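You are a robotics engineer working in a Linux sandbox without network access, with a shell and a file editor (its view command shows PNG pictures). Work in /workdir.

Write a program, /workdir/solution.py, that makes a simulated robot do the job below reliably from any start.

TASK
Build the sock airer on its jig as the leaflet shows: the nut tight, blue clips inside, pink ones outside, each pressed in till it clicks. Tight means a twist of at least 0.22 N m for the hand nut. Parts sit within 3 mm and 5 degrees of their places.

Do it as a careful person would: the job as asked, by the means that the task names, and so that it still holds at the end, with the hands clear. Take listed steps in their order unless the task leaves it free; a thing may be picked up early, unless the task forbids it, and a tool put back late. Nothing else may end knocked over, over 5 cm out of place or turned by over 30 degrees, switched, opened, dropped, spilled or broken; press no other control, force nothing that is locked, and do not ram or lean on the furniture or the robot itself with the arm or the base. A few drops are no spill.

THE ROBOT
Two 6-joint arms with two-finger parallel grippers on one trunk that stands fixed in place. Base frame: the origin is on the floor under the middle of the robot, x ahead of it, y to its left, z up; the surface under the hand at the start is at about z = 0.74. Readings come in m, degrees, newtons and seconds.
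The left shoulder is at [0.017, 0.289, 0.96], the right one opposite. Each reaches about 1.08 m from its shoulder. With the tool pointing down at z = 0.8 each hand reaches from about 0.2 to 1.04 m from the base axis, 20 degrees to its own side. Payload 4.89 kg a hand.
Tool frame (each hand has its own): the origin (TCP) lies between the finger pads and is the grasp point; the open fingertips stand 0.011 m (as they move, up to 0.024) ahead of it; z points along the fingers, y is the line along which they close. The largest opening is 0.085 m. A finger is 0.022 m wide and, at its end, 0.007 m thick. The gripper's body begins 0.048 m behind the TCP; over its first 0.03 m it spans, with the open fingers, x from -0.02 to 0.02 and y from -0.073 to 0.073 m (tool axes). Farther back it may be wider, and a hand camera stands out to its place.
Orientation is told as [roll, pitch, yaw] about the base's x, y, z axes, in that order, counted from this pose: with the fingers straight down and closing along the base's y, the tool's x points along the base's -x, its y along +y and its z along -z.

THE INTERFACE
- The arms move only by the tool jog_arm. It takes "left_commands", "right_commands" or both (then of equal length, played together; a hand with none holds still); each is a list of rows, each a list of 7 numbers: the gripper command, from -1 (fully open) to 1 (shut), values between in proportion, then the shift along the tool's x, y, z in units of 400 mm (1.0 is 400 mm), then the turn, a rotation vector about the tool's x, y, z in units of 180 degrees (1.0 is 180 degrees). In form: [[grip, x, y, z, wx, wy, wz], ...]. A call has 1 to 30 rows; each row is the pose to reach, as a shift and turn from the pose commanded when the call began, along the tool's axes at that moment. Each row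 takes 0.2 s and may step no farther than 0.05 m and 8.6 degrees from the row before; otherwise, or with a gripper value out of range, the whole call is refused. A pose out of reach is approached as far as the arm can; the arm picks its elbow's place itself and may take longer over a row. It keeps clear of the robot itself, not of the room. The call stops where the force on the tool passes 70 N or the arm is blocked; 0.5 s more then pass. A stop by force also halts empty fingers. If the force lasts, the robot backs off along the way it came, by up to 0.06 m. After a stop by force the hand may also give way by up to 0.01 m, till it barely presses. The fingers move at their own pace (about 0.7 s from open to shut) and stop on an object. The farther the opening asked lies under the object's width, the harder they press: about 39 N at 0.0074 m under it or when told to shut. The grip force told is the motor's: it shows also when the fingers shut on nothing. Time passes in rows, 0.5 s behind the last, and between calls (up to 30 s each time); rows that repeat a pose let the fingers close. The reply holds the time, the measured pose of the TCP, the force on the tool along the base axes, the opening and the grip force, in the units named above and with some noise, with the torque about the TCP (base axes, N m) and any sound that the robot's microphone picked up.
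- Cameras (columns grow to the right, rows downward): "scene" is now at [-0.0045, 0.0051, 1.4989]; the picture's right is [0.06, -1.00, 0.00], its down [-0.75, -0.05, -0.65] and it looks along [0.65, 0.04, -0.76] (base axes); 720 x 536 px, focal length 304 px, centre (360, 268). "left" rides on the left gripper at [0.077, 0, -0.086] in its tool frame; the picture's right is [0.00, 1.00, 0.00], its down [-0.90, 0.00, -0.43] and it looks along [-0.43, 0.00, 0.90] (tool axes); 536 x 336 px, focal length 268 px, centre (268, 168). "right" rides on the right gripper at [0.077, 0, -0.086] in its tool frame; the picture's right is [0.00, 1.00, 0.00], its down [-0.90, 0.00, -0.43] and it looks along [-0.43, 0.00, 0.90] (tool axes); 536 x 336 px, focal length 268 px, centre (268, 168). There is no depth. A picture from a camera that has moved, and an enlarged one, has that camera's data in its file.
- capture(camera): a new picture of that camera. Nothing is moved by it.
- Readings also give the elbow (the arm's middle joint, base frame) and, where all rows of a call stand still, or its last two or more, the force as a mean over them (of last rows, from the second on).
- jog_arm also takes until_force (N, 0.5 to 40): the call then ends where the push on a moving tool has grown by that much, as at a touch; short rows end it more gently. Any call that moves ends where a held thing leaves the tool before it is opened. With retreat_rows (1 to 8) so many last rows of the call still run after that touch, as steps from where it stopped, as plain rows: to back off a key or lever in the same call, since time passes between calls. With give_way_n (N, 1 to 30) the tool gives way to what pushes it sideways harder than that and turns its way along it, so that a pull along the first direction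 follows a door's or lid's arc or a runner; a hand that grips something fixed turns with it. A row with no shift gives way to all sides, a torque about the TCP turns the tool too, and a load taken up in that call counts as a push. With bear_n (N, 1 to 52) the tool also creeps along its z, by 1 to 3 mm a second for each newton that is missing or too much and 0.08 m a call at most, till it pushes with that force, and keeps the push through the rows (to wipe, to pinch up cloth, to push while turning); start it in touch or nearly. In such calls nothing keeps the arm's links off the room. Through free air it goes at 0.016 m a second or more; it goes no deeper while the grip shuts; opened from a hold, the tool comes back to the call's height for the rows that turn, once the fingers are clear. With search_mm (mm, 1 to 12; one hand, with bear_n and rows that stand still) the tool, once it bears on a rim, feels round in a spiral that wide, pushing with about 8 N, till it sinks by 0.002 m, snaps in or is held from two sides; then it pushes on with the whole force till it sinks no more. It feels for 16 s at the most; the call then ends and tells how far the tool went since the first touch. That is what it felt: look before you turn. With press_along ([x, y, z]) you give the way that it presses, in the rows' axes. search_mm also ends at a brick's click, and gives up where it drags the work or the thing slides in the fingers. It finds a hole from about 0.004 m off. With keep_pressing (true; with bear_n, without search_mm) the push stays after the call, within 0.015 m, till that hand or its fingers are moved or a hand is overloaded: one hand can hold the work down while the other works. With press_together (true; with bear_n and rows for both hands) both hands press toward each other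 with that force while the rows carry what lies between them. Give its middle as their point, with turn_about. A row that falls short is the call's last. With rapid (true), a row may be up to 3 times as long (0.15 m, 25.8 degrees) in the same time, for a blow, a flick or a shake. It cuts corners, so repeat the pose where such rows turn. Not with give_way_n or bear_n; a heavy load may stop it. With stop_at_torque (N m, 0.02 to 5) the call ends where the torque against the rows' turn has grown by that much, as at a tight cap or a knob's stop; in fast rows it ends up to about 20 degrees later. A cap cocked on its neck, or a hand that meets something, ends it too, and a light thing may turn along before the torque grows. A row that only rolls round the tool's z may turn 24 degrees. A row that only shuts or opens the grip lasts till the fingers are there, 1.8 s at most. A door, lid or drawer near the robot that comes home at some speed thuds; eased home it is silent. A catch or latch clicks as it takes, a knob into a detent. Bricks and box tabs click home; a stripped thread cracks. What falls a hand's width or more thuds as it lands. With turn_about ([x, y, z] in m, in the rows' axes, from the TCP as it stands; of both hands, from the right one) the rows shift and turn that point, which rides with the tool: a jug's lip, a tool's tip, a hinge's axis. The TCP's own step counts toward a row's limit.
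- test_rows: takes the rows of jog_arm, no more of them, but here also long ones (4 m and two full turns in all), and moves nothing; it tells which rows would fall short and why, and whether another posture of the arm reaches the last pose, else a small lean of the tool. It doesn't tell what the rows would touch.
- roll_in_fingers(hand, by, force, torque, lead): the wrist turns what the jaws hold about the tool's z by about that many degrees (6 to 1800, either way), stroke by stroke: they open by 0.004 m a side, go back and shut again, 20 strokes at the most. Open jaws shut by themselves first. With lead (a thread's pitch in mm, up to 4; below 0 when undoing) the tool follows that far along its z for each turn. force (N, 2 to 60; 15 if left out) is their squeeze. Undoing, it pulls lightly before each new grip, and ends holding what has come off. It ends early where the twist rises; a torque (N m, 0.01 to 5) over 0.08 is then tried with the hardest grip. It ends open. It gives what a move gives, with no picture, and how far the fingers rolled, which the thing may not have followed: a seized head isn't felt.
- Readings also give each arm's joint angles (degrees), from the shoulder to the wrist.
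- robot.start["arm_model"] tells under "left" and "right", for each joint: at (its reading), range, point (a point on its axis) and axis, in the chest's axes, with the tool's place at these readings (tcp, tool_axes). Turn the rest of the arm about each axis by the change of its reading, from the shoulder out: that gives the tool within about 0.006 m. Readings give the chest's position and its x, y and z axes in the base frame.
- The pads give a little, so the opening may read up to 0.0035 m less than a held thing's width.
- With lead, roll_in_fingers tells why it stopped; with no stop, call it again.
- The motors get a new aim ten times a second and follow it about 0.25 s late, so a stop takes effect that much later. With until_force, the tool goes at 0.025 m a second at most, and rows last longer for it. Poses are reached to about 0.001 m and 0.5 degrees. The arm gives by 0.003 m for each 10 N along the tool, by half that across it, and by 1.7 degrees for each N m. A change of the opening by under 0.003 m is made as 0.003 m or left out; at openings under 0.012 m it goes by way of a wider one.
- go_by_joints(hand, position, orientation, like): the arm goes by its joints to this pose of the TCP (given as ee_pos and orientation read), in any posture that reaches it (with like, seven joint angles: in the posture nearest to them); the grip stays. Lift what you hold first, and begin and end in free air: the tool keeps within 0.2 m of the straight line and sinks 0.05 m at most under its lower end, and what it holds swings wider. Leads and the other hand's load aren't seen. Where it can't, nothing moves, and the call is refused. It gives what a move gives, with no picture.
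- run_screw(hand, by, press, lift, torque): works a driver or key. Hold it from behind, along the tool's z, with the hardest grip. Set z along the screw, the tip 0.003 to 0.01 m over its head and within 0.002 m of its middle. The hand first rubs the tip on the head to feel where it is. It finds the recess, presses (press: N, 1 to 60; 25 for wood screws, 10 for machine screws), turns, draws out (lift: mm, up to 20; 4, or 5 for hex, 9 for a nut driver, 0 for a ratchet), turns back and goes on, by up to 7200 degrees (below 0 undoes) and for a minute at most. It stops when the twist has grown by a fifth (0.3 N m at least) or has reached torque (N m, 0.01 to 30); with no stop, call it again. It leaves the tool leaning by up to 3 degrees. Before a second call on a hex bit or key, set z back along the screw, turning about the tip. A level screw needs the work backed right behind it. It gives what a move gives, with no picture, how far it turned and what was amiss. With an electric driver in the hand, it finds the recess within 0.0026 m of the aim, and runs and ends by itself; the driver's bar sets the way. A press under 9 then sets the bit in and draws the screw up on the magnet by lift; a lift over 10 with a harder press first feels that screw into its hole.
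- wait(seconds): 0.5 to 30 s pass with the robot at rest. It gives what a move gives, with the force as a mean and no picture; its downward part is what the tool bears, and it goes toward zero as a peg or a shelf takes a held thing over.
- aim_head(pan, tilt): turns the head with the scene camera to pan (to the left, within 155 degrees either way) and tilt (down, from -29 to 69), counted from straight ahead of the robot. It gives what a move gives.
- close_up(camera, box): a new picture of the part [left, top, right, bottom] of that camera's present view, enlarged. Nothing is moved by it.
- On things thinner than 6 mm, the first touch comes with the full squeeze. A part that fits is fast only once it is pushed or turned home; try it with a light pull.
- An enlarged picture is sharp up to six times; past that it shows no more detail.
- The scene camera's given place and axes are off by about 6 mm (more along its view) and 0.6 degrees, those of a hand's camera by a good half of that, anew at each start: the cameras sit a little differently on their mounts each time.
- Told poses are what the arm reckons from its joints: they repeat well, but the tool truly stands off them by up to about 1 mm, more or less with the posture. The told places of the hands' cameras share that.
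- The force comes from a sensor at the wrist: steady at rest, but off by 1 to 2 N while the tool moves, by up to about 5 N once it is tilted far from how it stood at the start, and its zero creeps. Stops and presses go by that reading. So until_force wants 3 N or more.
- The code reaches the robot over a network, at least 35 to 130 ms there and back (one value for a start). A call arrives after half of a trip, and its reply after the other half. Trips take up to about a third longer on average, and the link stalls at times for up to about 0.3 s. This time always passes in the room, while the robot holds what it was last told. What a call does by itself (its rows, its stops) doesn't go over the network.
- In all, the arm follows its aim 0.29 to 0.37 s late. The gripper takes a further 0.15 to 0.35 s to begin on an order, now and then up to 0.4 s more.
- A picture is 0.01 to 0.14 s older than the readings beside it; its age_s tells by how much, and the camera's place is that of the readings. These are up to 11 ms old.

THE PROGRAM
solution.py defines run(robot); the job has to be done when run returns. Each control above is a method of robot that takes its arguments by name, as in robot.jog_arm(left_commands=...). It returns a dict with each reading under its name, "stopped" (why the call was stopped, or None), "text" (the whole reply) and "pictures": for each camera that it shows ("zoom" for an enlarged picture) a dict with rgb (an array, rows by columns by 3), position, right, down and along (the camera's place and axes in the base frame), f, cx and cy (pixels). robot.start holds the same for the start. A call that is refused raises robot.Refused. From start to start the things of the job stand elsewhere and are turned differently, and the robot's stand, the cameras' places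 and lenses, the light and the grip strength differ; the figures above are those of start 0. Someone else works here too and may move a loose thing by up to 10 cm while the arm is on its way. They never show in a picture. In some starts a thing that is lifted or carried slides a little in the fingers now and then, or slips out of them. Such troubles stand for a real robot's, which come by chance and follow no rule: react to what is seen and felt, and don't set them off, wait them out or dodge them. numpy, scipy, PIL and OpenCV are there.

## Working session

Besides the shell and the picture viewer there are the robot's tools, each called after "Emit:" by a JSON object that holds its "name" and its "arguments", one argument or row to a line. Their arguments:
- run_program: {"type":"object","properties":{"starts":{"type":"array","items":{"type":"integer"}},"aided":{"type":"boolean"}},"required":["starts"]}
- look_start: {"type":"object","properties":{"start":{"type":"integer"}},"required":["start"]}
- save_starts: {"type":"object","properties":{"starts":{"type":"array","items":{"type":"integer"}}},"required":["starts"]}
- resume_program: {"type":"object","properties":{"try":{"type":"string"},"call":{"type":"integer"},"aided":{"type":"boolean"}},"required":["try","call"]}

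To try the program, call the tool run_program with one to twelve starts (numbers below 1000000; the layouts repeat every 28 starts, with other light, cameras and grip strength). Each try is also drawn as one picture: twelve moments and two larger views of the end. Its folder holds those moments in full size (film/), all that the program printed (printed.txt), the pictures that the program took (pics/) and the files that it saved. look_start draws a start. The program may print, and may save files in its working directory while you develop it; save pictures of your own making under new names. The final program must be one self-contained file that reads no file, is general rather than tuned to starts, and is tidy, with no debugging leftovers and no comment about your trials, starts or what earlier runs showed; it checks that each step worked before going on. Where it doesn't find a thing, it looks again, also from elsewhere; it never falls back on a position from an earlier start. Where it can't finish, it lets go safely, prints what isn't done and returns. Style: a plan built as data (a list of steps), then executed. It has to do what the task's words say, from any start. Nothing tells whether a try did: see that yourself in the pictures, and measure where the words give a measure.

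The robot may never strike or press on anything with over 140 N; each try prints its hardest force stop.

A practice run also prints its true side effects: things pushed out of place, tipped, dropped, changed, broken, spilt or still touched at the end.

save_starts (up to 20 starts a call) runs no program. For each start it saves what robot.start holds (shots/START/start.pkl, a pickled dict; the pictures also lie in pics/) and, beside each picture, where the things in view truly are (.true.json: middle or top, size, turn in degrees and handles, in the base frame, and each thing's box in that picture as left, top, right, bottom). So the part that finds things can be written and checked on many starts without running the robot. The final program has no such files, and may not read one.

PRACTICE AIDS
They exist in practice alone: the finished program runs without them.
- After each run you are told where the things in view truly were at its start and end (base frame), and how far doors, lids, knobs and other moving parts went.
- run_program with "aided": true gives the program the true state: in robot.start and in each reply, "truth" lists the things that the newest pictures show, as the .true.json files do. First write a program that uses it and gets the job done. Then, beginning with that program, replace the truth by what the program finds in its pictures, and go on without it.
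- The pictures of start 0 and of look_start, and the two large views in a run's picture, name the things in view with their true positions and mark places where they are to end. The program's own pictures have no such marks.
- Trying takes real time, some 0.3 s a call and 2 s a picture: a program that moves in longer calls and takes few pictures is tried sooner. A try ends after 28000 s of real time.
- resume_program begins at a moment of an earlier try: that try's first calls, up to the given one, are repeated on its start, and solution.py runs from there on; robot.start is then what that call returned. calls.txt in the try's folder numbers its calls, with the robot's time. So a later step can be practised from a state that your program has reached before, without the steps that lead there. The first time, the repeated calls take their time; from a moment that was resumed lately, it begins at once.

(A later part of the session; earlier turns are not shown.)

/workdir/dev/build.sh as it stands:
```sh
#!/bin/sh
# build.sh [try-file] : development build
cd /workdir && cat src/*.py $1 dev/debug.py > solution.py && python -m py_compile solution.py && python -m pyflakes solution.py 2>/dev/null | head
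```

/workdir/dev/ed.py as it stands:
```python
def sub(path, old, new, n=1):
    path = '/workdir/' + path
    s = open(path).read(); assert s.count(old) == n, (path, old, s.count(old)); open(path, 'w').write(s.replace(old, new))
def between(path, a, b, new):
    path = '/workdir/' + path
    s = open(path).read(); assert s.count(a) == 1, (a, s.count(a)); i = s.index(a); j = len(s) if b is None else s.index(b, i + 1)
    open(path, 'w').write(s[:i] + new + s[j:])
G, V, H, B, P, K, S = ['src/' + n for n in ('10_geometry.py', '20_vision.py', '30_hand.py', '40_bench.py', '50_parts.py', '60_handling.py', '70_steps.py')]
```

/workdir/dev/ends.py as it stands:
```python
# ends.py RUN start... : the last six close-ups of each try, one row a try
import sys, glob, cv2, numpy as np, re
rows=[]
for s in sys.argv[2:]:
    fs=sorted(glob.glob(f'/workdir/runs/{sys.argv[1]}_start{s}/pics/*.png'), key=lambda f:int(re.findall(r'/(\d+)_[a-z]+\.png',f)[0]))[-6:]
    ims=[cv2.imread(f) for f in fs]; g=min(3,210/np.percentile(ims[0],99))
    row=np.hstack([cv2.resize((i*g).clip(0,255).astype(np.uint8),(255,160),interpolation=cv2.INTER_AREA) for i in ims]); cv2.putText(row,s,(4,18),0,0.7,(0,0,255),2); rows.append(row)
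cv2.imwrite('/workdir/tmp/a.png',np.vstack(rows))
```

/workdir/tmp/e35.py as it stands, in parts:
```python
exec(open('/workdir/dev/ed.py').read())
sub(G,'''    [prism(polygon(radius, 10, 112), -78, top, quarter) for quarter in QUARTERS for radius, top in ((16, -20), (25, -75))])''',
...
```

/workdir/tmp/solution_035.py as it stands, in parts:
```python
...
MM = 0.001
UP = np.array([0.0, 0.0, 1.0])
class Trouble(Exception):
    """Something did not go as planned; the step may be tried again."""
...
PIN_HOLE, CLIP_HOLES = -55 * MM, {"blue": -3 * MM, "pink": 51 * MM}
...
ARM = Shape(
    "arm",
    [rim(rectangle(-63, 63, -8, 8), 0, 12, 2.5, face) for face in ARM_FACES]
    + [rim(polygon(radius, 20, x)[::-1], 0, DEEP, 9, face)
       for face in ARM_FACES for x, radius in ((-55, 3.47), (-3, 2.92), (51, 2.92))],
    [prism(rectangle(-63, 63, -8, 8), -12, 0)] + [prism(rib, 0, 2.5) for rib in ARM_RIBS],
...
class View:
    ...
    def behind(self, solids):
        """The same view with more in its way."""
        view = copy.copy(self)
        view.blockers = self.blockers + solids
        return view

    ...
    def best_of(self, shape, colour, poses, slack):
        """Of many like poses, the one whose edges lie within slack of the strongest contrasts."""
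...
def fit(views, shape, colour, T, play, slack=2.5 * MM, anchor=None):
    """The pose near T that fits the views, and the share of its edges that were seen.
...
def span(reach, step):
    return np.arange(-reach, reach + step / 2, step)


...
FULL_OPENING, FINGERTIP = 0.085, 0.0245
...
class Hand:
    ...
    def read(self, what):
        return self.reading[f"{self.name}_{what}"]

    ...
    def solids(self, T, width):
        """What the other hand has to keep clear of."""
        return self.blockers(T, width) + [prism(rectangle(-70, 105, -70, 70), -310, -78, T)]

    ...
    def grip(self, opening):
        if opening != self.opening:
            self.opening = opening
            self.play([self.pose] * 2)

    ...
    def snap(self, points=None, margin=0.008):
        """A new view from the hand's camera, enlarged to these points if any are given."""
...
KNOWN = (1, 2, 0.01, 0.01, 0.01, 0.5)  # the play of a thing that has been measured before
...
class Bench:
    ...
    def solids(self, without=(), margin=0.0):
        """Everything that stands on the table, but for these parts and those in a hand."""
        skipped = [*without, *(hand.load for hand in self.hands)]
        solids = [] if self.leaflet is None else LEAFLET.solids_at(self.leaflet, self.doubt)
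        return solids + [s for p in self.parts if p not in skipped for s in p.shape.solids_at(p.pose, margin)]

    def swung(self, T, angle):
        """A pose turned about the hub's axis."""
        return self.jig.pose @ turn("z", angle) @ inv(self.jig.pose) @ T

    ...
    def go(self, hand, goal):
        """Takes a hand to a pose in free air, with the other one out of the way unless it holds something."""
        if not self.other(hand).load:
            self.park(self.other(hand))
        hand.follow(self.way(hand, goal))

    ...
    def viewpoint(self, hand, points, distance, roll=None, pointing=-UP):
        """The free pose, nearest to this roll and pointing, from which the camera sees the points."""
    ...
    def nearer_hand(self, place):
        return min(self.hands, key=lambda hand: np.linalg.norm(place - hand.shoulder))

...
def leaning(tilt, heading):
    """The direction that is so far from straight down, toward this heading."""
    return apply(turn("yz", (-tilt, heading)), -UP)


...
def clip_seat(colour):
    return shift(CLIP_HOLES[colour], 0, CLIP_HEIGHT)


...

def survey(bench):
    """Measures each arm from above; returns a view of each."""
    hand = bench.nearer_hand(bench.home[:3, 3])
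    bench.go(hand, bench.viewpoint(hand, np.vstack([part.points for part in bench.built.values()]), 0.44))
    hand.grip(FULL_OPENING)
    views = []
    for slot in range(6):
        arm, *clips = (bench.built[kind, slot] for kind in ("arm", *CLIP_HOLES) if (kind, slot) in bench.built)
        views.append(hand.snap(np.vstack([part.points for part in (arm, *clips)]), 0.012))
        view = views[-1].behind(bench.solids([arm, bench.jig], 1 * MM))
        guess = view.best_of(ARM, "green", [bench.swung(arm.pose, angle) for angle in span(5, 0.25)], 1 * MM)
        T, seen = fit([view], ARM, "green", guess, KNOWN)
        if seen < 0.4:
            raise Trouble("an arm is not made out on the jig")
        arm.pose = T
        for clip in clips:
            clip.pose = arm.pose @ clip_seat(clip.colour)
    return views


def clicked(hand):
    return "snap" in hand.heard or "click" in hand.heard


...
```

View /workdir/tmp/a.png

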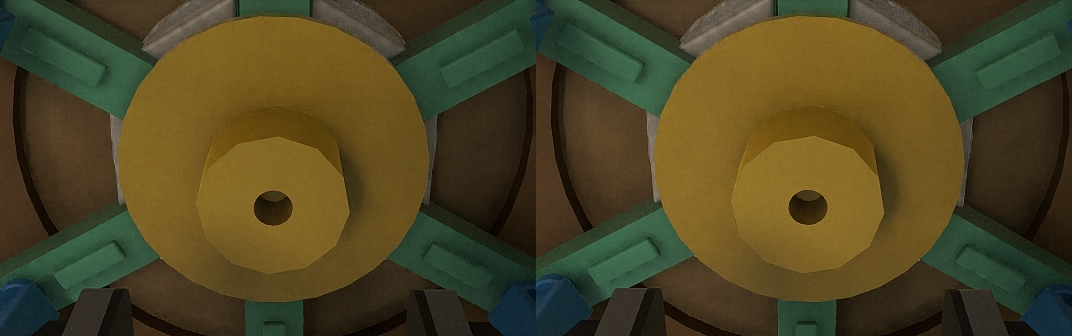

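```bash
cd /workdir && cat > tmp/e37.py <<'EOF'
exec(open('/workdir/dev/ed.py').read())
between(S, 'def survey(bench):', 'def clicked', '''def measure_arm(bench, hand, slot):
    """Measures a built-in arm, and with it its clips; returns the view, or None if the arm is not made out."""
    arm, *clips = (bench.built[kind, slot] for kind in ("arm", *CLIP_HOLES) if (kind, slot) in bench.built)
    whole = hand.snap(np.vstack([part.points for part in (arm, *clips)]), 0.012)
    view = whole.behind(bench.solids([arm, bench.jig], 1 * MM))
    guess = view.best_of(ARM, "green", [bench.swung(arm.pose, angle) for angle in span(5, 0.25)], 1 * MM)
    T, seen = fit([view], ARM, "green", guess, KNOWN)
    if seen < 0.4:
        return None
    arm.pose = T
    for clip in clips:
        clip.pose = arm.pose @ clip_seat(clip.colour)
    return whole


def survey(bench):
    """Measures all arms from one place, above them or else to a side; returns a view of each."""
    hand, points = bench.nearer_hand(bench.home[:3, 3]), np.vstack([part.points for part in bench.built.values()])
    for pointing in [-UP] + [leaning(15, heading) for heading in range(0, 360, 90)]:
        bench.go(hand, bench.viewpoint(hand, points, 0.44, pointing=pointing))
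        hand.grip(FULL_OPENING)
        views = [measure_arm(bench, hand, slot) for slot in range(6)]
        if all(views):
            return views
    raise Trouble("an arm is not made out on the jig")


''')
EOF
python tmp/e37.py; dev/build.sh; rm -rf tmp/src_037; cp -r src tmp/src_037
```

```text
(no output)
```

Emit:
{"name": "run_program", "arguments": {
  "starts": [69,57,76,77,79,80,81,82],
  "aided": true
}}

```text
start 69: the program ran to its end; ended at 1293 s after 563 calls; force stops 0; side effects: none; picture: runs/037_start69/film.png
truly, at the start (base frame, m): airer arm middle [0.523, 0.227, 0.747], turned 114.0 degrees; airer arm middle [0.665, 0.302, 0.747], turned 6.0 degrees; airer arm middle [0.697, 0.405, 0.747], turned 147.0 degrees; airer arm middle [0.804, 0.347, 0.747], turned -71.0 degrees; airer arm middle [0.752, 0.489, 0.747], turned 3.0 degrees; airer arm middle [0.488, 0.521, 0.747], turned 9.0 degrees; sock clip middle [0.652, -0.271, 0.778], turned -33.0 degrees; sock clip middle [0.608, -0.243, 0.778], turned -33.0 degrees; sock clip middle [0.59, -0.176, 0.778], turned -33.0 degrees; sock clip middle [0.677, -0.232, 0.778], turned -33.0 degrees; sock clip middle [0.639, -0.099, 0.779], turned -33.0 degrees; sock clip middle [0.614, -0.137, 0.778], turned -33.0 degrees; sock clip middle [0.683, -0.126, 0.778], turned -33.0 degrees; sock clip middle [0.633, -0.204, 0.778], turned -33.0 degrees; sock clip middle [0.702, -0.193, 0.778], turned -33.0 degrees; sock clip middle [0.658, -0.165, 0.778], turned -33.0 degrees
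truly, at the end (base frame, m): airer arm middle [0.745, 0.009, 0.825], turned -30.0 degrees; airer arm middle [0.676, 0.131, 0.825], turned 90.0 degrees; airer arm middle [0.606, 0.091, 0.825], turned 150.0 degrees; airer arm middle [0.745, 0.09, 0.825], turned 30.0 degrees; airer arm middle [0.604, 0.01, 0.825], turned -150.0 degrees; airer arm middle [0.674, -0.031, 0.825], turned -90.0 degrees; sock clip middle [0.607, 0.012, 0.854], turned 30.0 degrees; sock clip middle [0.608, 0.09, 0.854], turned -30.0 degrees; sock clip middle [0.743, 0.088, 0.854], turned 30.0 degrees; sock clip middle [0.676, 0.128, 0.854], turned -90.0 degrees; sock clip middle [0.674, -0.028, 0.854], turned -89.0 degrees; sock clip middle [0.742, 0.01, 0.854], turned -30.0 degrees; sock clip middle [0.56, -0.015, 0.854], turned 30.0 degrees; sock clip middle [0.561, 0.117, 0.854], turned -31.0 degrees; sock clip middle [0.676, 0.182, 0.854], turned -90.0 degrees; sock clip middle [0.79, 0.115, 0.854], turned 30.0 degrees
The airer is built.

start 57: the program ran to its end; ended at 1271 s after 535 calls; force stops 0; side effects: none; picture: runs/037_start57/film.png
truly, at the start (base frame, m): airer arm middle [0.713, 0.253, 0.747], turned -177.0 degrees; airer arm middle [0.62, 0.573, 0.747], turned 51.0 degrees; airer arm middle [0.655, 0.446, 0.747], turned 171.0 degrees; airer arm middle [0.741, 0.387, 0.747], turned -4.0 degrees; airer arm middle [0.519, 0.311, 0.747], turned 78.0 degrees; airer arm middle [0.775, 0.496, 0.747], turned -74.0 degrees; sock clip middle [0.838, -0.237, 0.778], turned 19.0 degrees; sock clip middle [0.789, -0.254, 0.778], turned 19.0 degrees; sock clip middle [0.725, -0.228, 0.778], turned 19.0 degrees; sock clip middle [0.823, -0.194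, 0.778], turned 19.0 degrees; sock clip middle [0.695, -0.141, 0.778], turned 19.0 degrees; sock clip middle [0.71, -0.185, 0.778], turned 19.0 degrees; sock clip middle [0.744, -0.124, 0.778], turned 19.0 degrees; sock clip middle [0.774, -0.211, 0.778], turned 19.0 degrees; sock clip middle [0.808, -0.15, 0.778], turned 19.0 degrees; sock clip middle [0.759, -0.168, 0.778], turned 19.0 degrees
truly, at the end (base frame, m): airer arm middle [0.724, -0.031, 0.825], turned -90.0 degrees; airer arm middle [0.655, 0.01, 0.825], turned -150.0 degrees; airer arm middle [0.726, 0.131, 0.825], turned 90.0 degrees; airer arm middle [0.796, 0.009, 0.825], turned -30.0 degrees; airer arm middle [0.795, 0.09, 0.825], turned 31.0 degrees; airer arm middle [0.656, 0.09, 0.825], turned 151.0 degrees; sock clip middle [0.725, -0.028, 0.854], turned 89.0 degrees; sock clip middle [0.657, 0.011, 0.854], turned 30.0 degrees; sock clip middle [0.658, 0.089, 0.854], turned -30.0 degrees; sock clip middle [0.726, 0.128, 0.854], turned 90.0 degrees; sock clip middle [0.793, 0.01, 0.854], turned -30.0 degrees; sock clip middle [0.793, 0.089, 0.854], turned 31.0 degrees; sock clip middle [0.61, -0.015, 0.854], turned 30.0 degrees; sock clip middle [0.725, 0.182, 0.854], turned 91.0 degrees; sock clip middle [0.84, -0.017, 0.854], turned -30.0 degrees; sock clip middle [0.839, 0.116, 0.854], turned 31.0 degrees
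fit arm 6: the right hand did not get where it was sent: stopped in row 5 (right hand): the held thing left the tool; the commanded pose is now the measured one
The airer is built.

start 76: the program ran to its end; ended at 866 s after 295 calls; force stops 2, the hardest at 85 N; side effects: none; picture: runs/037_start76/film.png
truly, at the start (base frame, m): airer arm middle [0.472, 0.208, 0.747], turned -81.0 degrees; airer arm middle [0.618, 0.28, 0.747], turned -33.0 degrees; airer arm middle [0.772, 0.344, 0.747], turned 1.0 degrees; airer arm middle [0.766, 0.445, 0.747], turned 84.0 degrees; airer arm middle [0.708, 0.608, 0.747], turned -4.0 degrees; airer arm middle [0.574, 0.497, 0.747], turned -14.0 degrees; sock clip middle [0.833, -0.189, 0.778], turned -16.0 degrees; sock clip middle [0.783, -0.174, 0.778], turned -16.0 degrees; sock clip middle [0.746, -0.116, 0.778], turned -16.0 degrees; sock clip middle [0.846, -0.144, 0.778], turned -16.0 degrees; sock clip middle [0.771, -0.027, 0.778], turned -16.0 degrees; sock clip middle [0.758, -0.072, 0.778], turned -16.0 degrees; sock clip middle [0.821, -0.042, 0.778], turned -16.0 degrees; sock clip middle [0.796, -0.13, 0.778], turned -16.0 degrees; sock clip middle [0.858, -0.1, 0.778], turned -16.0 degrees; sock clip middle [0.808, -0.086, 0.778], turned -16.0 degrees
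truly, at the end (base frame, m): airer arm middle [0.672, 0.181, 0.825], turned 93.0 degrees; airer arm middle [0.747, 0.062, 0.825], turned -27.0 degrees; airer arm middle [0.744, 0.143, 0.825], turned 33.0 degrees; airer arm middle [0.604, 0.138, 0.825], turned 152.0 degrees; airer arm middle [0.678, 0.019, 0.825], turned -88.0 degrees; airer arm middle [0.606, 0.057, 0.825], turned -147.0 degrees; sock clip middle [0.609, 0.059, 0.854], turned 32.0 degrees; sock clip middle [0.607, 0.137, 0.854], turned -28.0 degrees; sock clip middle [0.741, 0.141, 0.854], turned 32.0 degrees; sock clip middle [0.672, 0.178, 0.854], turned 93.0 degrees; sock clip middle [0.772, -0.027, 0.778], turned -16.0 degrees; sock clip middle [0.744, 0.063, 0.854], turned -27.0 degrees; sock clip middle [0.821, -0.042, 0.778], turned -16.0 degrees; sock clip middle [0.796, -0.13, 0.778], turned -16.0 degrees; sock clip middle [0.859, -0.1, 0.778], turned -16.0 degrees; sock clip middle [0.809, -0.086, 0.778], turned -16.0 degrees
fit blue clip 6: the left hand did not get where it was sent: None
fit blue clip 6: the left hand did not get where it was sent: None
fit blue clip 6: the left hand did not get where it was sent: stopped in row 2 (left hand): the force on the tool passed its limit at 83 N (the readings are from after the stop); the commanded pose is now the measured one
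fit blue clip 6: the left hand did not get where it was sent: None
fit blue clip 6: the left hand did not get where it was sent: None
fit blue clip 6: the left hand did not get where it was sent: stopped in row 2 (left hand): the force on the tool passed its limit at 85 N (the readings are from after the stop); the commanded pose is now the measured one
fit blue clip 6: the left hand did not get where it was sent: None
fit blue clip 6: the left hand did not get where it was sent: None
clear the hands: the left hand did not get where it was sent: None
Not done: fit blue clip 6, fit pink clip 1, fit pink clip 2, fit pink clip 3, fit pink clip 4, fit pink clip 5, fit pink clip 6, straighten the arms, check the clips

start 77: the program ran to its end; ended at 1147 s after 558 calls; force stops 0; side effects: none; picture: runs/037_start77/film.png
truly, at the start (base frame, m): airer arm middle [0.959, 0.124, 0.747], turned -45.0 degrees; airer arm middle [0.642, 0.331, 0.747], turned -42.0 degrees; airer arm middle [0.748, 0.535, 0.747], turned 102.0 degrees; airer arm middle [0.593, 0.518, 0.747], turned -32.0 degrees; airer arm middle [0.714, 0.432, 0.747], turned 12.0 degrees; airer arm middle [0.81, 0.382, 0.747], turned 88.0 degrees; sock clip middle [0.905, -0.231, 0.778], turned 7.0 degrees; sock clip middle [0.853, -0.237, 0.778], turned 7.0 degrees; sock clip middle [0.796, -0.198, 0.778], turned 7.0 degrees; sock clip middle [0.899, -0.186, 0.778], turned 7.0 degrees; sock clip middle [0.785, -0.107, 0.778], turned 7.0 degrees; sock clip middle [0.79, -0.152, 0.778], turned 7.0 degrees; sock clip middle [0.837, -0.1, 0.778], turned 7.0 degrees; sock clip middle [0.848, -0.192, 0.778], turned 7.0 degrees; sock clip middle [0.894, -0.14, 0.778], turned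 7.0 degrees; sock clip middle [0.842, -0.146, 0.778], turned 7.0 degrees
truly, at the end (base frame, m): airer arm middle [0.795, 0.008, 0.825], turned -31.0 degrees; airer arm middle [0.796, 0.09, 0.825], turned 30.0 degrees; airer arm middle [0.724, -0.032, 0.825], turned -90.0 degrees; airer arm middle [0.655, 0.01, 0.825], turned -150.0 degrees; airer arm middle [0.726, 0.131, 0.825], turned 90.0 degrees; airer arm middle [0.656, 0.091, 0.825], turned 150.0 degrees; sock clip middle [0.724, -0.029, 0.854], turned 90.0 degrees; sock clip middle [0.658, 0.012, 0.854], turned 30.0 degrees; sock clip middle [0.793, 0.089, 0.854], turned 30.0 degrees; sock clip middle [0.658, 0.089, 0.854], turned -30.0 degrees; sock clip middle [0.793, 0.01, 0.854], turned -30.0 degrees; sock clip middle [0.726, 0.128, 0.854], turned 90.0 degrees; sock clip middle [0.84, 0.116, 0.854], turned 30.0 degrees; sock clip middle [0.611, -0.015, 0.854], turned 30.0 degrees; sock clip middle [0.724, -0.083, 0.854], turned 90.0 degrees; sock clip middle [0.726, 0.182, 0.854], turned 90.0 degrees
The airer is built.

start 79: the program ran to its end; ended at 1138 s after 538 calls; force stops 0; side effects: none; picture: runs/037_start79/film.png
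truly, at the start (base frame, m): airer arm middle [0.844, -0.103, 0.747], turned -68.0 degrees; airer arm middle [0.38, 0.165, 0.747], turned 79.0 degrees; airer arm middle [0.463, 0.131, 0.747], turned 48.0 degrees; airer arm middle [0.729, 0.352, 0.747], turned 89.0 degrees; airer arm middle [0.522, 0.282, 0.747], turned 22.0 degrees; airer arm middle [0.602, 0.442, 0.747], turned 47.0 degrees; sock clip middle [0.782, -0.388, 0.778], turned -20.0 degrees; sock clip middle [0.733, -0.371, 0.778], turned -20.0 degrees; sock clip middle [0.699, -0.31, 0.778], turned -20.0 degrees; sock clip middle [0.797, -0.345, 0.778], turned -20.0 degrees; sock clip middle [0.73, -0.223, 0.778], turned -20.0 degrees; sock clip middle [0.715, -0.267, 0.778], turned -20.0 degrees; sock clip middle [0.779, -0.241, 0.778], turned -20.0 degrees; sock clip middle [0.748, -0.327, 0.778], turned -20.0 degrees; sock clip middle [0.813, -0.302, 0.778], turned -20.0 degrees; sock clip middle [0.764, -0.284, 0.778], turned -20.0 degrees
truly, at the end (base frame, m): airer arm middle [0.695, -0.091, 0.825], turned -30.0 degrees; airer arm middle [0.555, -0.009, 0.825], turned 150.0 degrees; airer arm middle [0.696, -0.01, 0.825], turned 30.0 degrees; airer arm middle [0.555, -0.09, 0.825], turned -151.0 degrees; airer arm middle [0.625, 0.031, 0.825], turned 90.0 degrees; airer arm middle [0.625, -0.131, 0.825], turned -89.0 degrees; sock clip middle [0.625, -0.128, 0.854], turned 91.0 degrees; sock clip middle [0.558, -0.01, 0.854], turned -31.0 degrees; sock clip middle [0.625, 0.028, 0.854], turned 91.0 degrees; sock clip middle [0.557, -0.088, 0.854], turned 29.0 degrees; sock clip middle [0.692, -0.089, 0.854], turned -30.0 degrees; sock clip middle [0.693, -0.012, 0.854], turned 30.0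 degrees; sock clip middle [0.739, -0.116, 0.854], turned -29.0 degrees; sock clip middle [0.51, -0.115, 0.854], turned 29.0 degrees; sock clip middle [0.625, -0.182, 0.854], turned -90.0 degrees; sock clip middle [0.625, 0.082, 0.854], turned 91.0 degrees
The airer is built.

start 80: the program ran to its end; ended at 1009 s after 436 calls; force stops 0; side effects: none; picture: runs/037_start80/film.png
truly, at the start (base frame, m): airer arm middle [0.457, 0.162, 0.747], turned -69.0 degrees; airer arm middle [0.712, 0.244, 0.747], turned -43.0 degrees; airer arm middle [0.478, 0.308, 0.747], turned 14.0 degrees; airer arm middle [0.667, 0.354, 0.747], turned -30.0 degrees; airer arm middle [0.625, 0.486, 0.747], turned -138.0 degrees; airer arm middle [0.743, 0.485, 0.747], turned 112.0 degrees; sock clip middle [0.858, -0.205, 0.778], turned 27.0 degrees; sock clip middle [0.812, -0.229, 0.778], turned 27.0 degrees; sock clip middle [0.744, -0.212, 0.778], turned 27.0 degrees; sock clip middle [0.837, -0.164, 0.778], turned 27.0 degrees; sock clip middle [0.702, -0.13, 0.778], turned 27.0 degrees; sock clip middle [0.723, -0.171, 0.778], turned 27.0 degrees; sock clip middle [0.749, -0.106, 0.778], turned 27.0 degrees; sock clip middle [0.791, -0.188, 0.778], turned 27.0 degrees; sock clip middle [0.816, -0.123, 0.778], turned 27.0 degrees; sock clip middle [0.77, -0.147, 0.778], turned 27.0 degrees
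truly, at the end (base frame, m): airer arm middle [0.676, 0.131, 0.825], turned 91.0 degrees; airer arm middle [0.746, 0.09, 0.825], turned 30.0 degrees; airer arm middle [0.606, 0.091, 0.825], turned 150.0 degrees; airer arm middle [0.605, 0.01, 0.825], turned -150.0 degrees; airer arm middle [0.675, -0.031, 0.825], turned -90.0 degrees; airer arm middle [0.746, 0.009, 0.825], turned -29.0 degrees; sock clip middle [0.743, 0.011, 0.854], turned -30.0 degrees; sock clip middle [0.675, -0.028, 0.854], turned 90.0 degrees; sock clip middle [0.608, 0.089, 0.854], turned -30.0 degrees; sock clip middle [0.608, 0.012, 0.854], turned 30.0 degrees; sock clip middle [0.676, 0.128, 0.854], turned 91.0 degrees; sock clip middle [0.743, 0.089, 0.854], turned 30.0 degrees; sock clip middle [0.79, -0.016, 0.854], turned -30.0 degrees; sock clip middle [0.561, 0.116, 0.854], turned -29.0 degrees; sock clip middle [0.79, 0.116, 0.854], turned 30.0 degrees; sock clip middle [0.675, 0.182, 0.854], turned 91.0 degrees
The airer is built.

start 81: the program ran to its end; ended at 1035 s after 445 calls; force stops 0; side effects: none; picture: runs/037_start81/film.png
truly, at the start (base frame, m): airer arm middle [0.553, 0.184, 0.747], turned -89.0 degrees; airer arm middle [0.719, 0.24, 0.747], turned -57.0 degrees; airer arm middle [0.483, 0.281, 0.747], turned -4.0 degrees; airer arm middle [0.632, 0.325, 0.747], turned -2.0 degrees; airer arm middle [0.599, 0.399, 0.747], turned 172.0 degrees; airer arm middle [0.674, 0.496, 0.747], turned -167.0 degrees; sock clip middle [0.632, -0.348, 0.778], turned -11.0 degrees; sock clip middle [0.581, -0.338, 0.778], turned -11.0 degrees; sock clip middle [0.539, -0.283, 0.778], turned -11.0 degrees; sock clip middle [0.641,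 -0.303, 0.778], turned -11.0 degrees; sock clip middle [0.557, -0.192, 0.778], turned -11.0 degrees; sock clip middle [0.548, -0.238, 0.778], turned -11.0 degrees; sock clip middle [0.608, -0.203, 0.778], turned -11.0 degrees; sock clip middle [0.59, -0.293, 0.778], turned -11.0 degrees; sock clip middle [0.65, -0.258, 0.778], turned -11.0 degrees; sock clip middle [0.599, -0.248, 0.778], turned -11.0 degrees
truly, at the end (base frame, m): airer arm middle [0.695, -0.041, 0.825], turned -30.0 degrees; airer arm middle [0.695, 0.041, 0.825], turned 30.0 degrees; airer arm middle [0.555, 0.041, 0.825], turned 150.0 degrees; airer arm middle [0.625, 0.081, 0.825], turned 90.0 degrees; airer arm middle [0.554, -0.04, 0.825], turned -150.0 degrees; airer arm middle [0.624, -0.081, 0.825], turned -90.0 degrees; sock clip middle [0.624, -0.078, 0.854], turned 90.0 degrees; sock clip middle [0.557, -0.039, 0.854], turned 30.0 degrees; sock clip middle [0.625, 0.078, 0.854], turned 90.0 degrees; sock clip middle [0.557, 0.04, 0.854], turned -30.0 degrees; sock clip middle [0.692, -0.039, 0.854], turned -29.0 degrees; sock clip middle [0.693, 0.039, 0.854], turned 30.0 degrees; sock clip middle [0.74, 0.066, 0.854], turned 30.0 degrees; sock clip middle [0.51, -0.066, 0.854], turned 31.0 degrees; sock clip middle [0.511, 0.066, 0.854], turned -29.0 degrees; sock clip middle [0.625, 0.132, 0.854], turned 90.0 degrees
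The airer is built.

start 82: the program ran to its end; ended at 1141 s after 559 calls; force stops 0; side effects: none; picture: runs/037_start82/film.png
truly, at the start (base frame, m): airer arm middle [0.437, 0.254, 0.747], turned 81.0 degrees; airer arm middle [0.684, 0.181, 0.747], turned 158.0 degrees; airer arm middle [0.873, 0.004, 0.747], turned -25.0 degrees; airer arm middle [0.797, 0.281, 0.747], turned 64.0 degrees; airer arm middle [0.543, 0.091, 0.747], turned -8.0 degrees; airer arm middle [0.606, 0.388, 0.747], turned -53.0 degrees; sock clip middle [0.6, -0.403, 0.778], turned -26.0 degrees; sock clip middle [0.554, -0.381, 0.778], turned -26.0 degrees; sock clip middle [0.527, -0.317, 0.778], turned -26.0 degrees; sock clip middle [0.62, -0.362, 0.778], turned -26.0 degrees; sock clip middle [0.566, -0.234, 0.778], turned -26.0 degrees; sock clip middle [0.547, -0.275, 0.778], turned -26.0 degrees; sock clip middle [0.613, -0.257, 0.778], turned -26.0 degrees; sock clip middle [0.574, -0.339, 0.778], turned -26.0 degrees; sock clip middle [0.64, -0.32, 0.778], turned -26.0 degrees; sock clip middle [0.593, -0.298, 0.778], turned -26.0 degrees
truly, at the end (base frame, m): airer arm middle [0.605, -0.009, 0.825], turned 151.0 degrees; airer arm middle [0.745, -0.01, 0.825], turned 30.0 degrees; airer arm middle [0.675, -0.131, 0.825], turned -89.0 degrees; airer arm middle [0.605, -0.09, 0.825], turned -150.0 degrees; airer arm middle [0.676, 0.031, 0.825], turned 90.0 degrees; airer arm middle [0.744, -0.092, 0.825], turned -31.0 degrees; sock clip middle [0.742, -0.09, 0.854], turned -31.0 degrees; sock clip middle [0.675, -0.128, 0.854], turned -89.0 degrees; sock clip middle [0.608, -0.011, 0.854], turned -29.0 degrees; sock clip middle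 [0.607, -0.088, 0.854], turned 30.0 degrees; sock clip middle [0.743, -0.011, 0.854], turned 31.0 degrees; sock clip middle [0.676, 0.028, 0.854], turned -90.0 degrees; sock clip middle [0.676, 0.082, 0.854], turned -90.0 degrees; sock clip middle [0.675, -0.182, 0.854], turned -89.0 degrees; sock clip middle [0.561, -0.115, 0.854], turned 30.0 degrees; sock clip middle [0.56, 0.016, 0.854], turned -30.0 degrees
The airer is built.
```

```bash
cd /workdir; n=$(grep -n "CHECKPOINT.*blue clip 6" runs/037_start76/log.txt | head -1 | cut -d: -f1); tail -n +$((n-3)) runs/037_start76/log.txt | grep -v "^  fit" | cut -c1-420 | head -42
```

```text
    t698.1 r 28 {'until_force': 32} [0.6089, 0.0587, 0.888] [-0.3, 0.1, 32.3] F [1.0, 0.8, 0.7] w 0.0119 38.3 heard: snap | stopped in row 19 (right hand): touch
    t699.6 r 2  [0.6087, 0.0585, 0.8876] [-0.3, 0.1, 32.3] F [0.1, 0.7, -0.1] w 0.0234 0.1 
    t701.3 r 5  [0.6086, 0.058, 0.9216] [-0.3, 0.0, 32.3] F [0.0, 0.1, -0.8] w 0.0234 0.2 
CHECKPOINT 267 fit blue clip 6
CHOOSE_GRASP -> None
CHOOSE_GRASP -> None
DRAG [771.7 -29.3 809.7 | 0.00 -0.00 163.92]
    t717.8 l 2  [0.3591, 0.5997, 1.0804] [-0.1, 0.1, 0.1] F [0.1, -0.6, -0.2] w 0.0 31.4 
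    t722.6 r 20  [0.362, -0.6006, 1.0801] [0.0, 0.0, -0.1] F [0.2, 0.7, -0.3] w 0.0234 0.0 
    t729.3 l 29  [0.7753, -0.0356, 0.8348] [-0.5, 9.2, 119.7] F [-1.9, 0.5, 29.0] w 0.0 28.6 
TROUBLE the left hand did not get where it was sent: None
CHECKPOINT 272 fit blue clip 6
CHOOSE_GRASP -> None
CHOOSE_GRASP -> None
DRAG [771.7 -29.3 809.7 | 0.00 -0.00 163.92]
    t747.5 l 2  [0.7763, -0.0351, 0.8346] [-0.3, 9.8, 120.0] F [-3.3, -0.5, 55.6] w 0.0 29.7 
TROUBLE the left hand did not get where it was sent: None
CHECKPOINT 275 fit blue clip 6
CHOOSE_GRASP -> None
CHOOSE_GRASP -> None
DRAG [771.7 -29.3 809.7 | 0.00 -0.00 163.92]
    t766.9 l 2  [0.7791, -0.0359, 0.8354] [-0.3, 9.6, 120.3] F [-0.4, -0.7, 6.7] w 0.0 31.6 stops so far: 1, the hardest at 83 N | stopped in row 2 (left hand): the force on the tool passed its limit at 83 N (the readings are from after the stop); the commanded pose is now the measured one
TROUBLE the left hand did not get where it was sent: stopped in row 2 (left hand): the force on the tool passed its limit at 83 N (the readings are from after the stop); the commanded pose is now the measured one
   TRUTH sock clip [0.773, -0.028, 0.779] -16.0 tilt 4 [0.747, 0.811]
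CHECKPOINT 278 fit blue clip 6
CHOOSE_GRASP -> None
CHOOSE_GRASP -> None
DRAG [771.7 -29.3 809.7 | 0.00 -0.00 163.92]
    t785.9 l 2  [0.7767, -0.0354, 0.8348] [-0.3, 9.3, 120.0] F [-2.2, 0.2, 34.5] w 0.0 29.1 stops so far: 1, the hardest at 83 N
TROUBLE the left hand did not get where it was sent: None
CHECKPOINT 281 fit blue clip 6
CHOOSE_GRASP -> None
CHOOSE_GRASP -> None
DRAG [771.7 -29.3 809.7 | 0.00 -0.00 163.92]
    t805.2 l 2  [0.7756, -0.0351, 0.8345] [-0.4, 9.4, 119.9] F [-4.4, 0.3, 61.4] w 0.0 29.2 stops so far: 1, the hardest at 83 N
TROUBLE the left hand did not get where it was sent: None
CHECKPOINT 284 fit blue clip 6
CHOOSE_GRASP -> None
CHOOSE_GRASP -> None
DRAG [771.7 -29.3 809.7 | 0.00 -0.00 163.92]
    t822.9 l 2  [0.7774, -0.0355, 0.8353] [-0.5, 9.5, 119.9] F [-0.8, -0.9, 7.9] w 0.0 29.4 stops so far: 2, the hardest at 85 N | stopped in row 2 (left hand): the force on the tool passed its limit at 85 N (the readings are from after the stop); the commanded pose is now the measured one
TROUBLE the left hand did not get where it was sent: stopped in row 2 (left hand): the force on the tool passed its limit at 85 N (the readings are from after the stop); the commanded pose is now the measured one
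```

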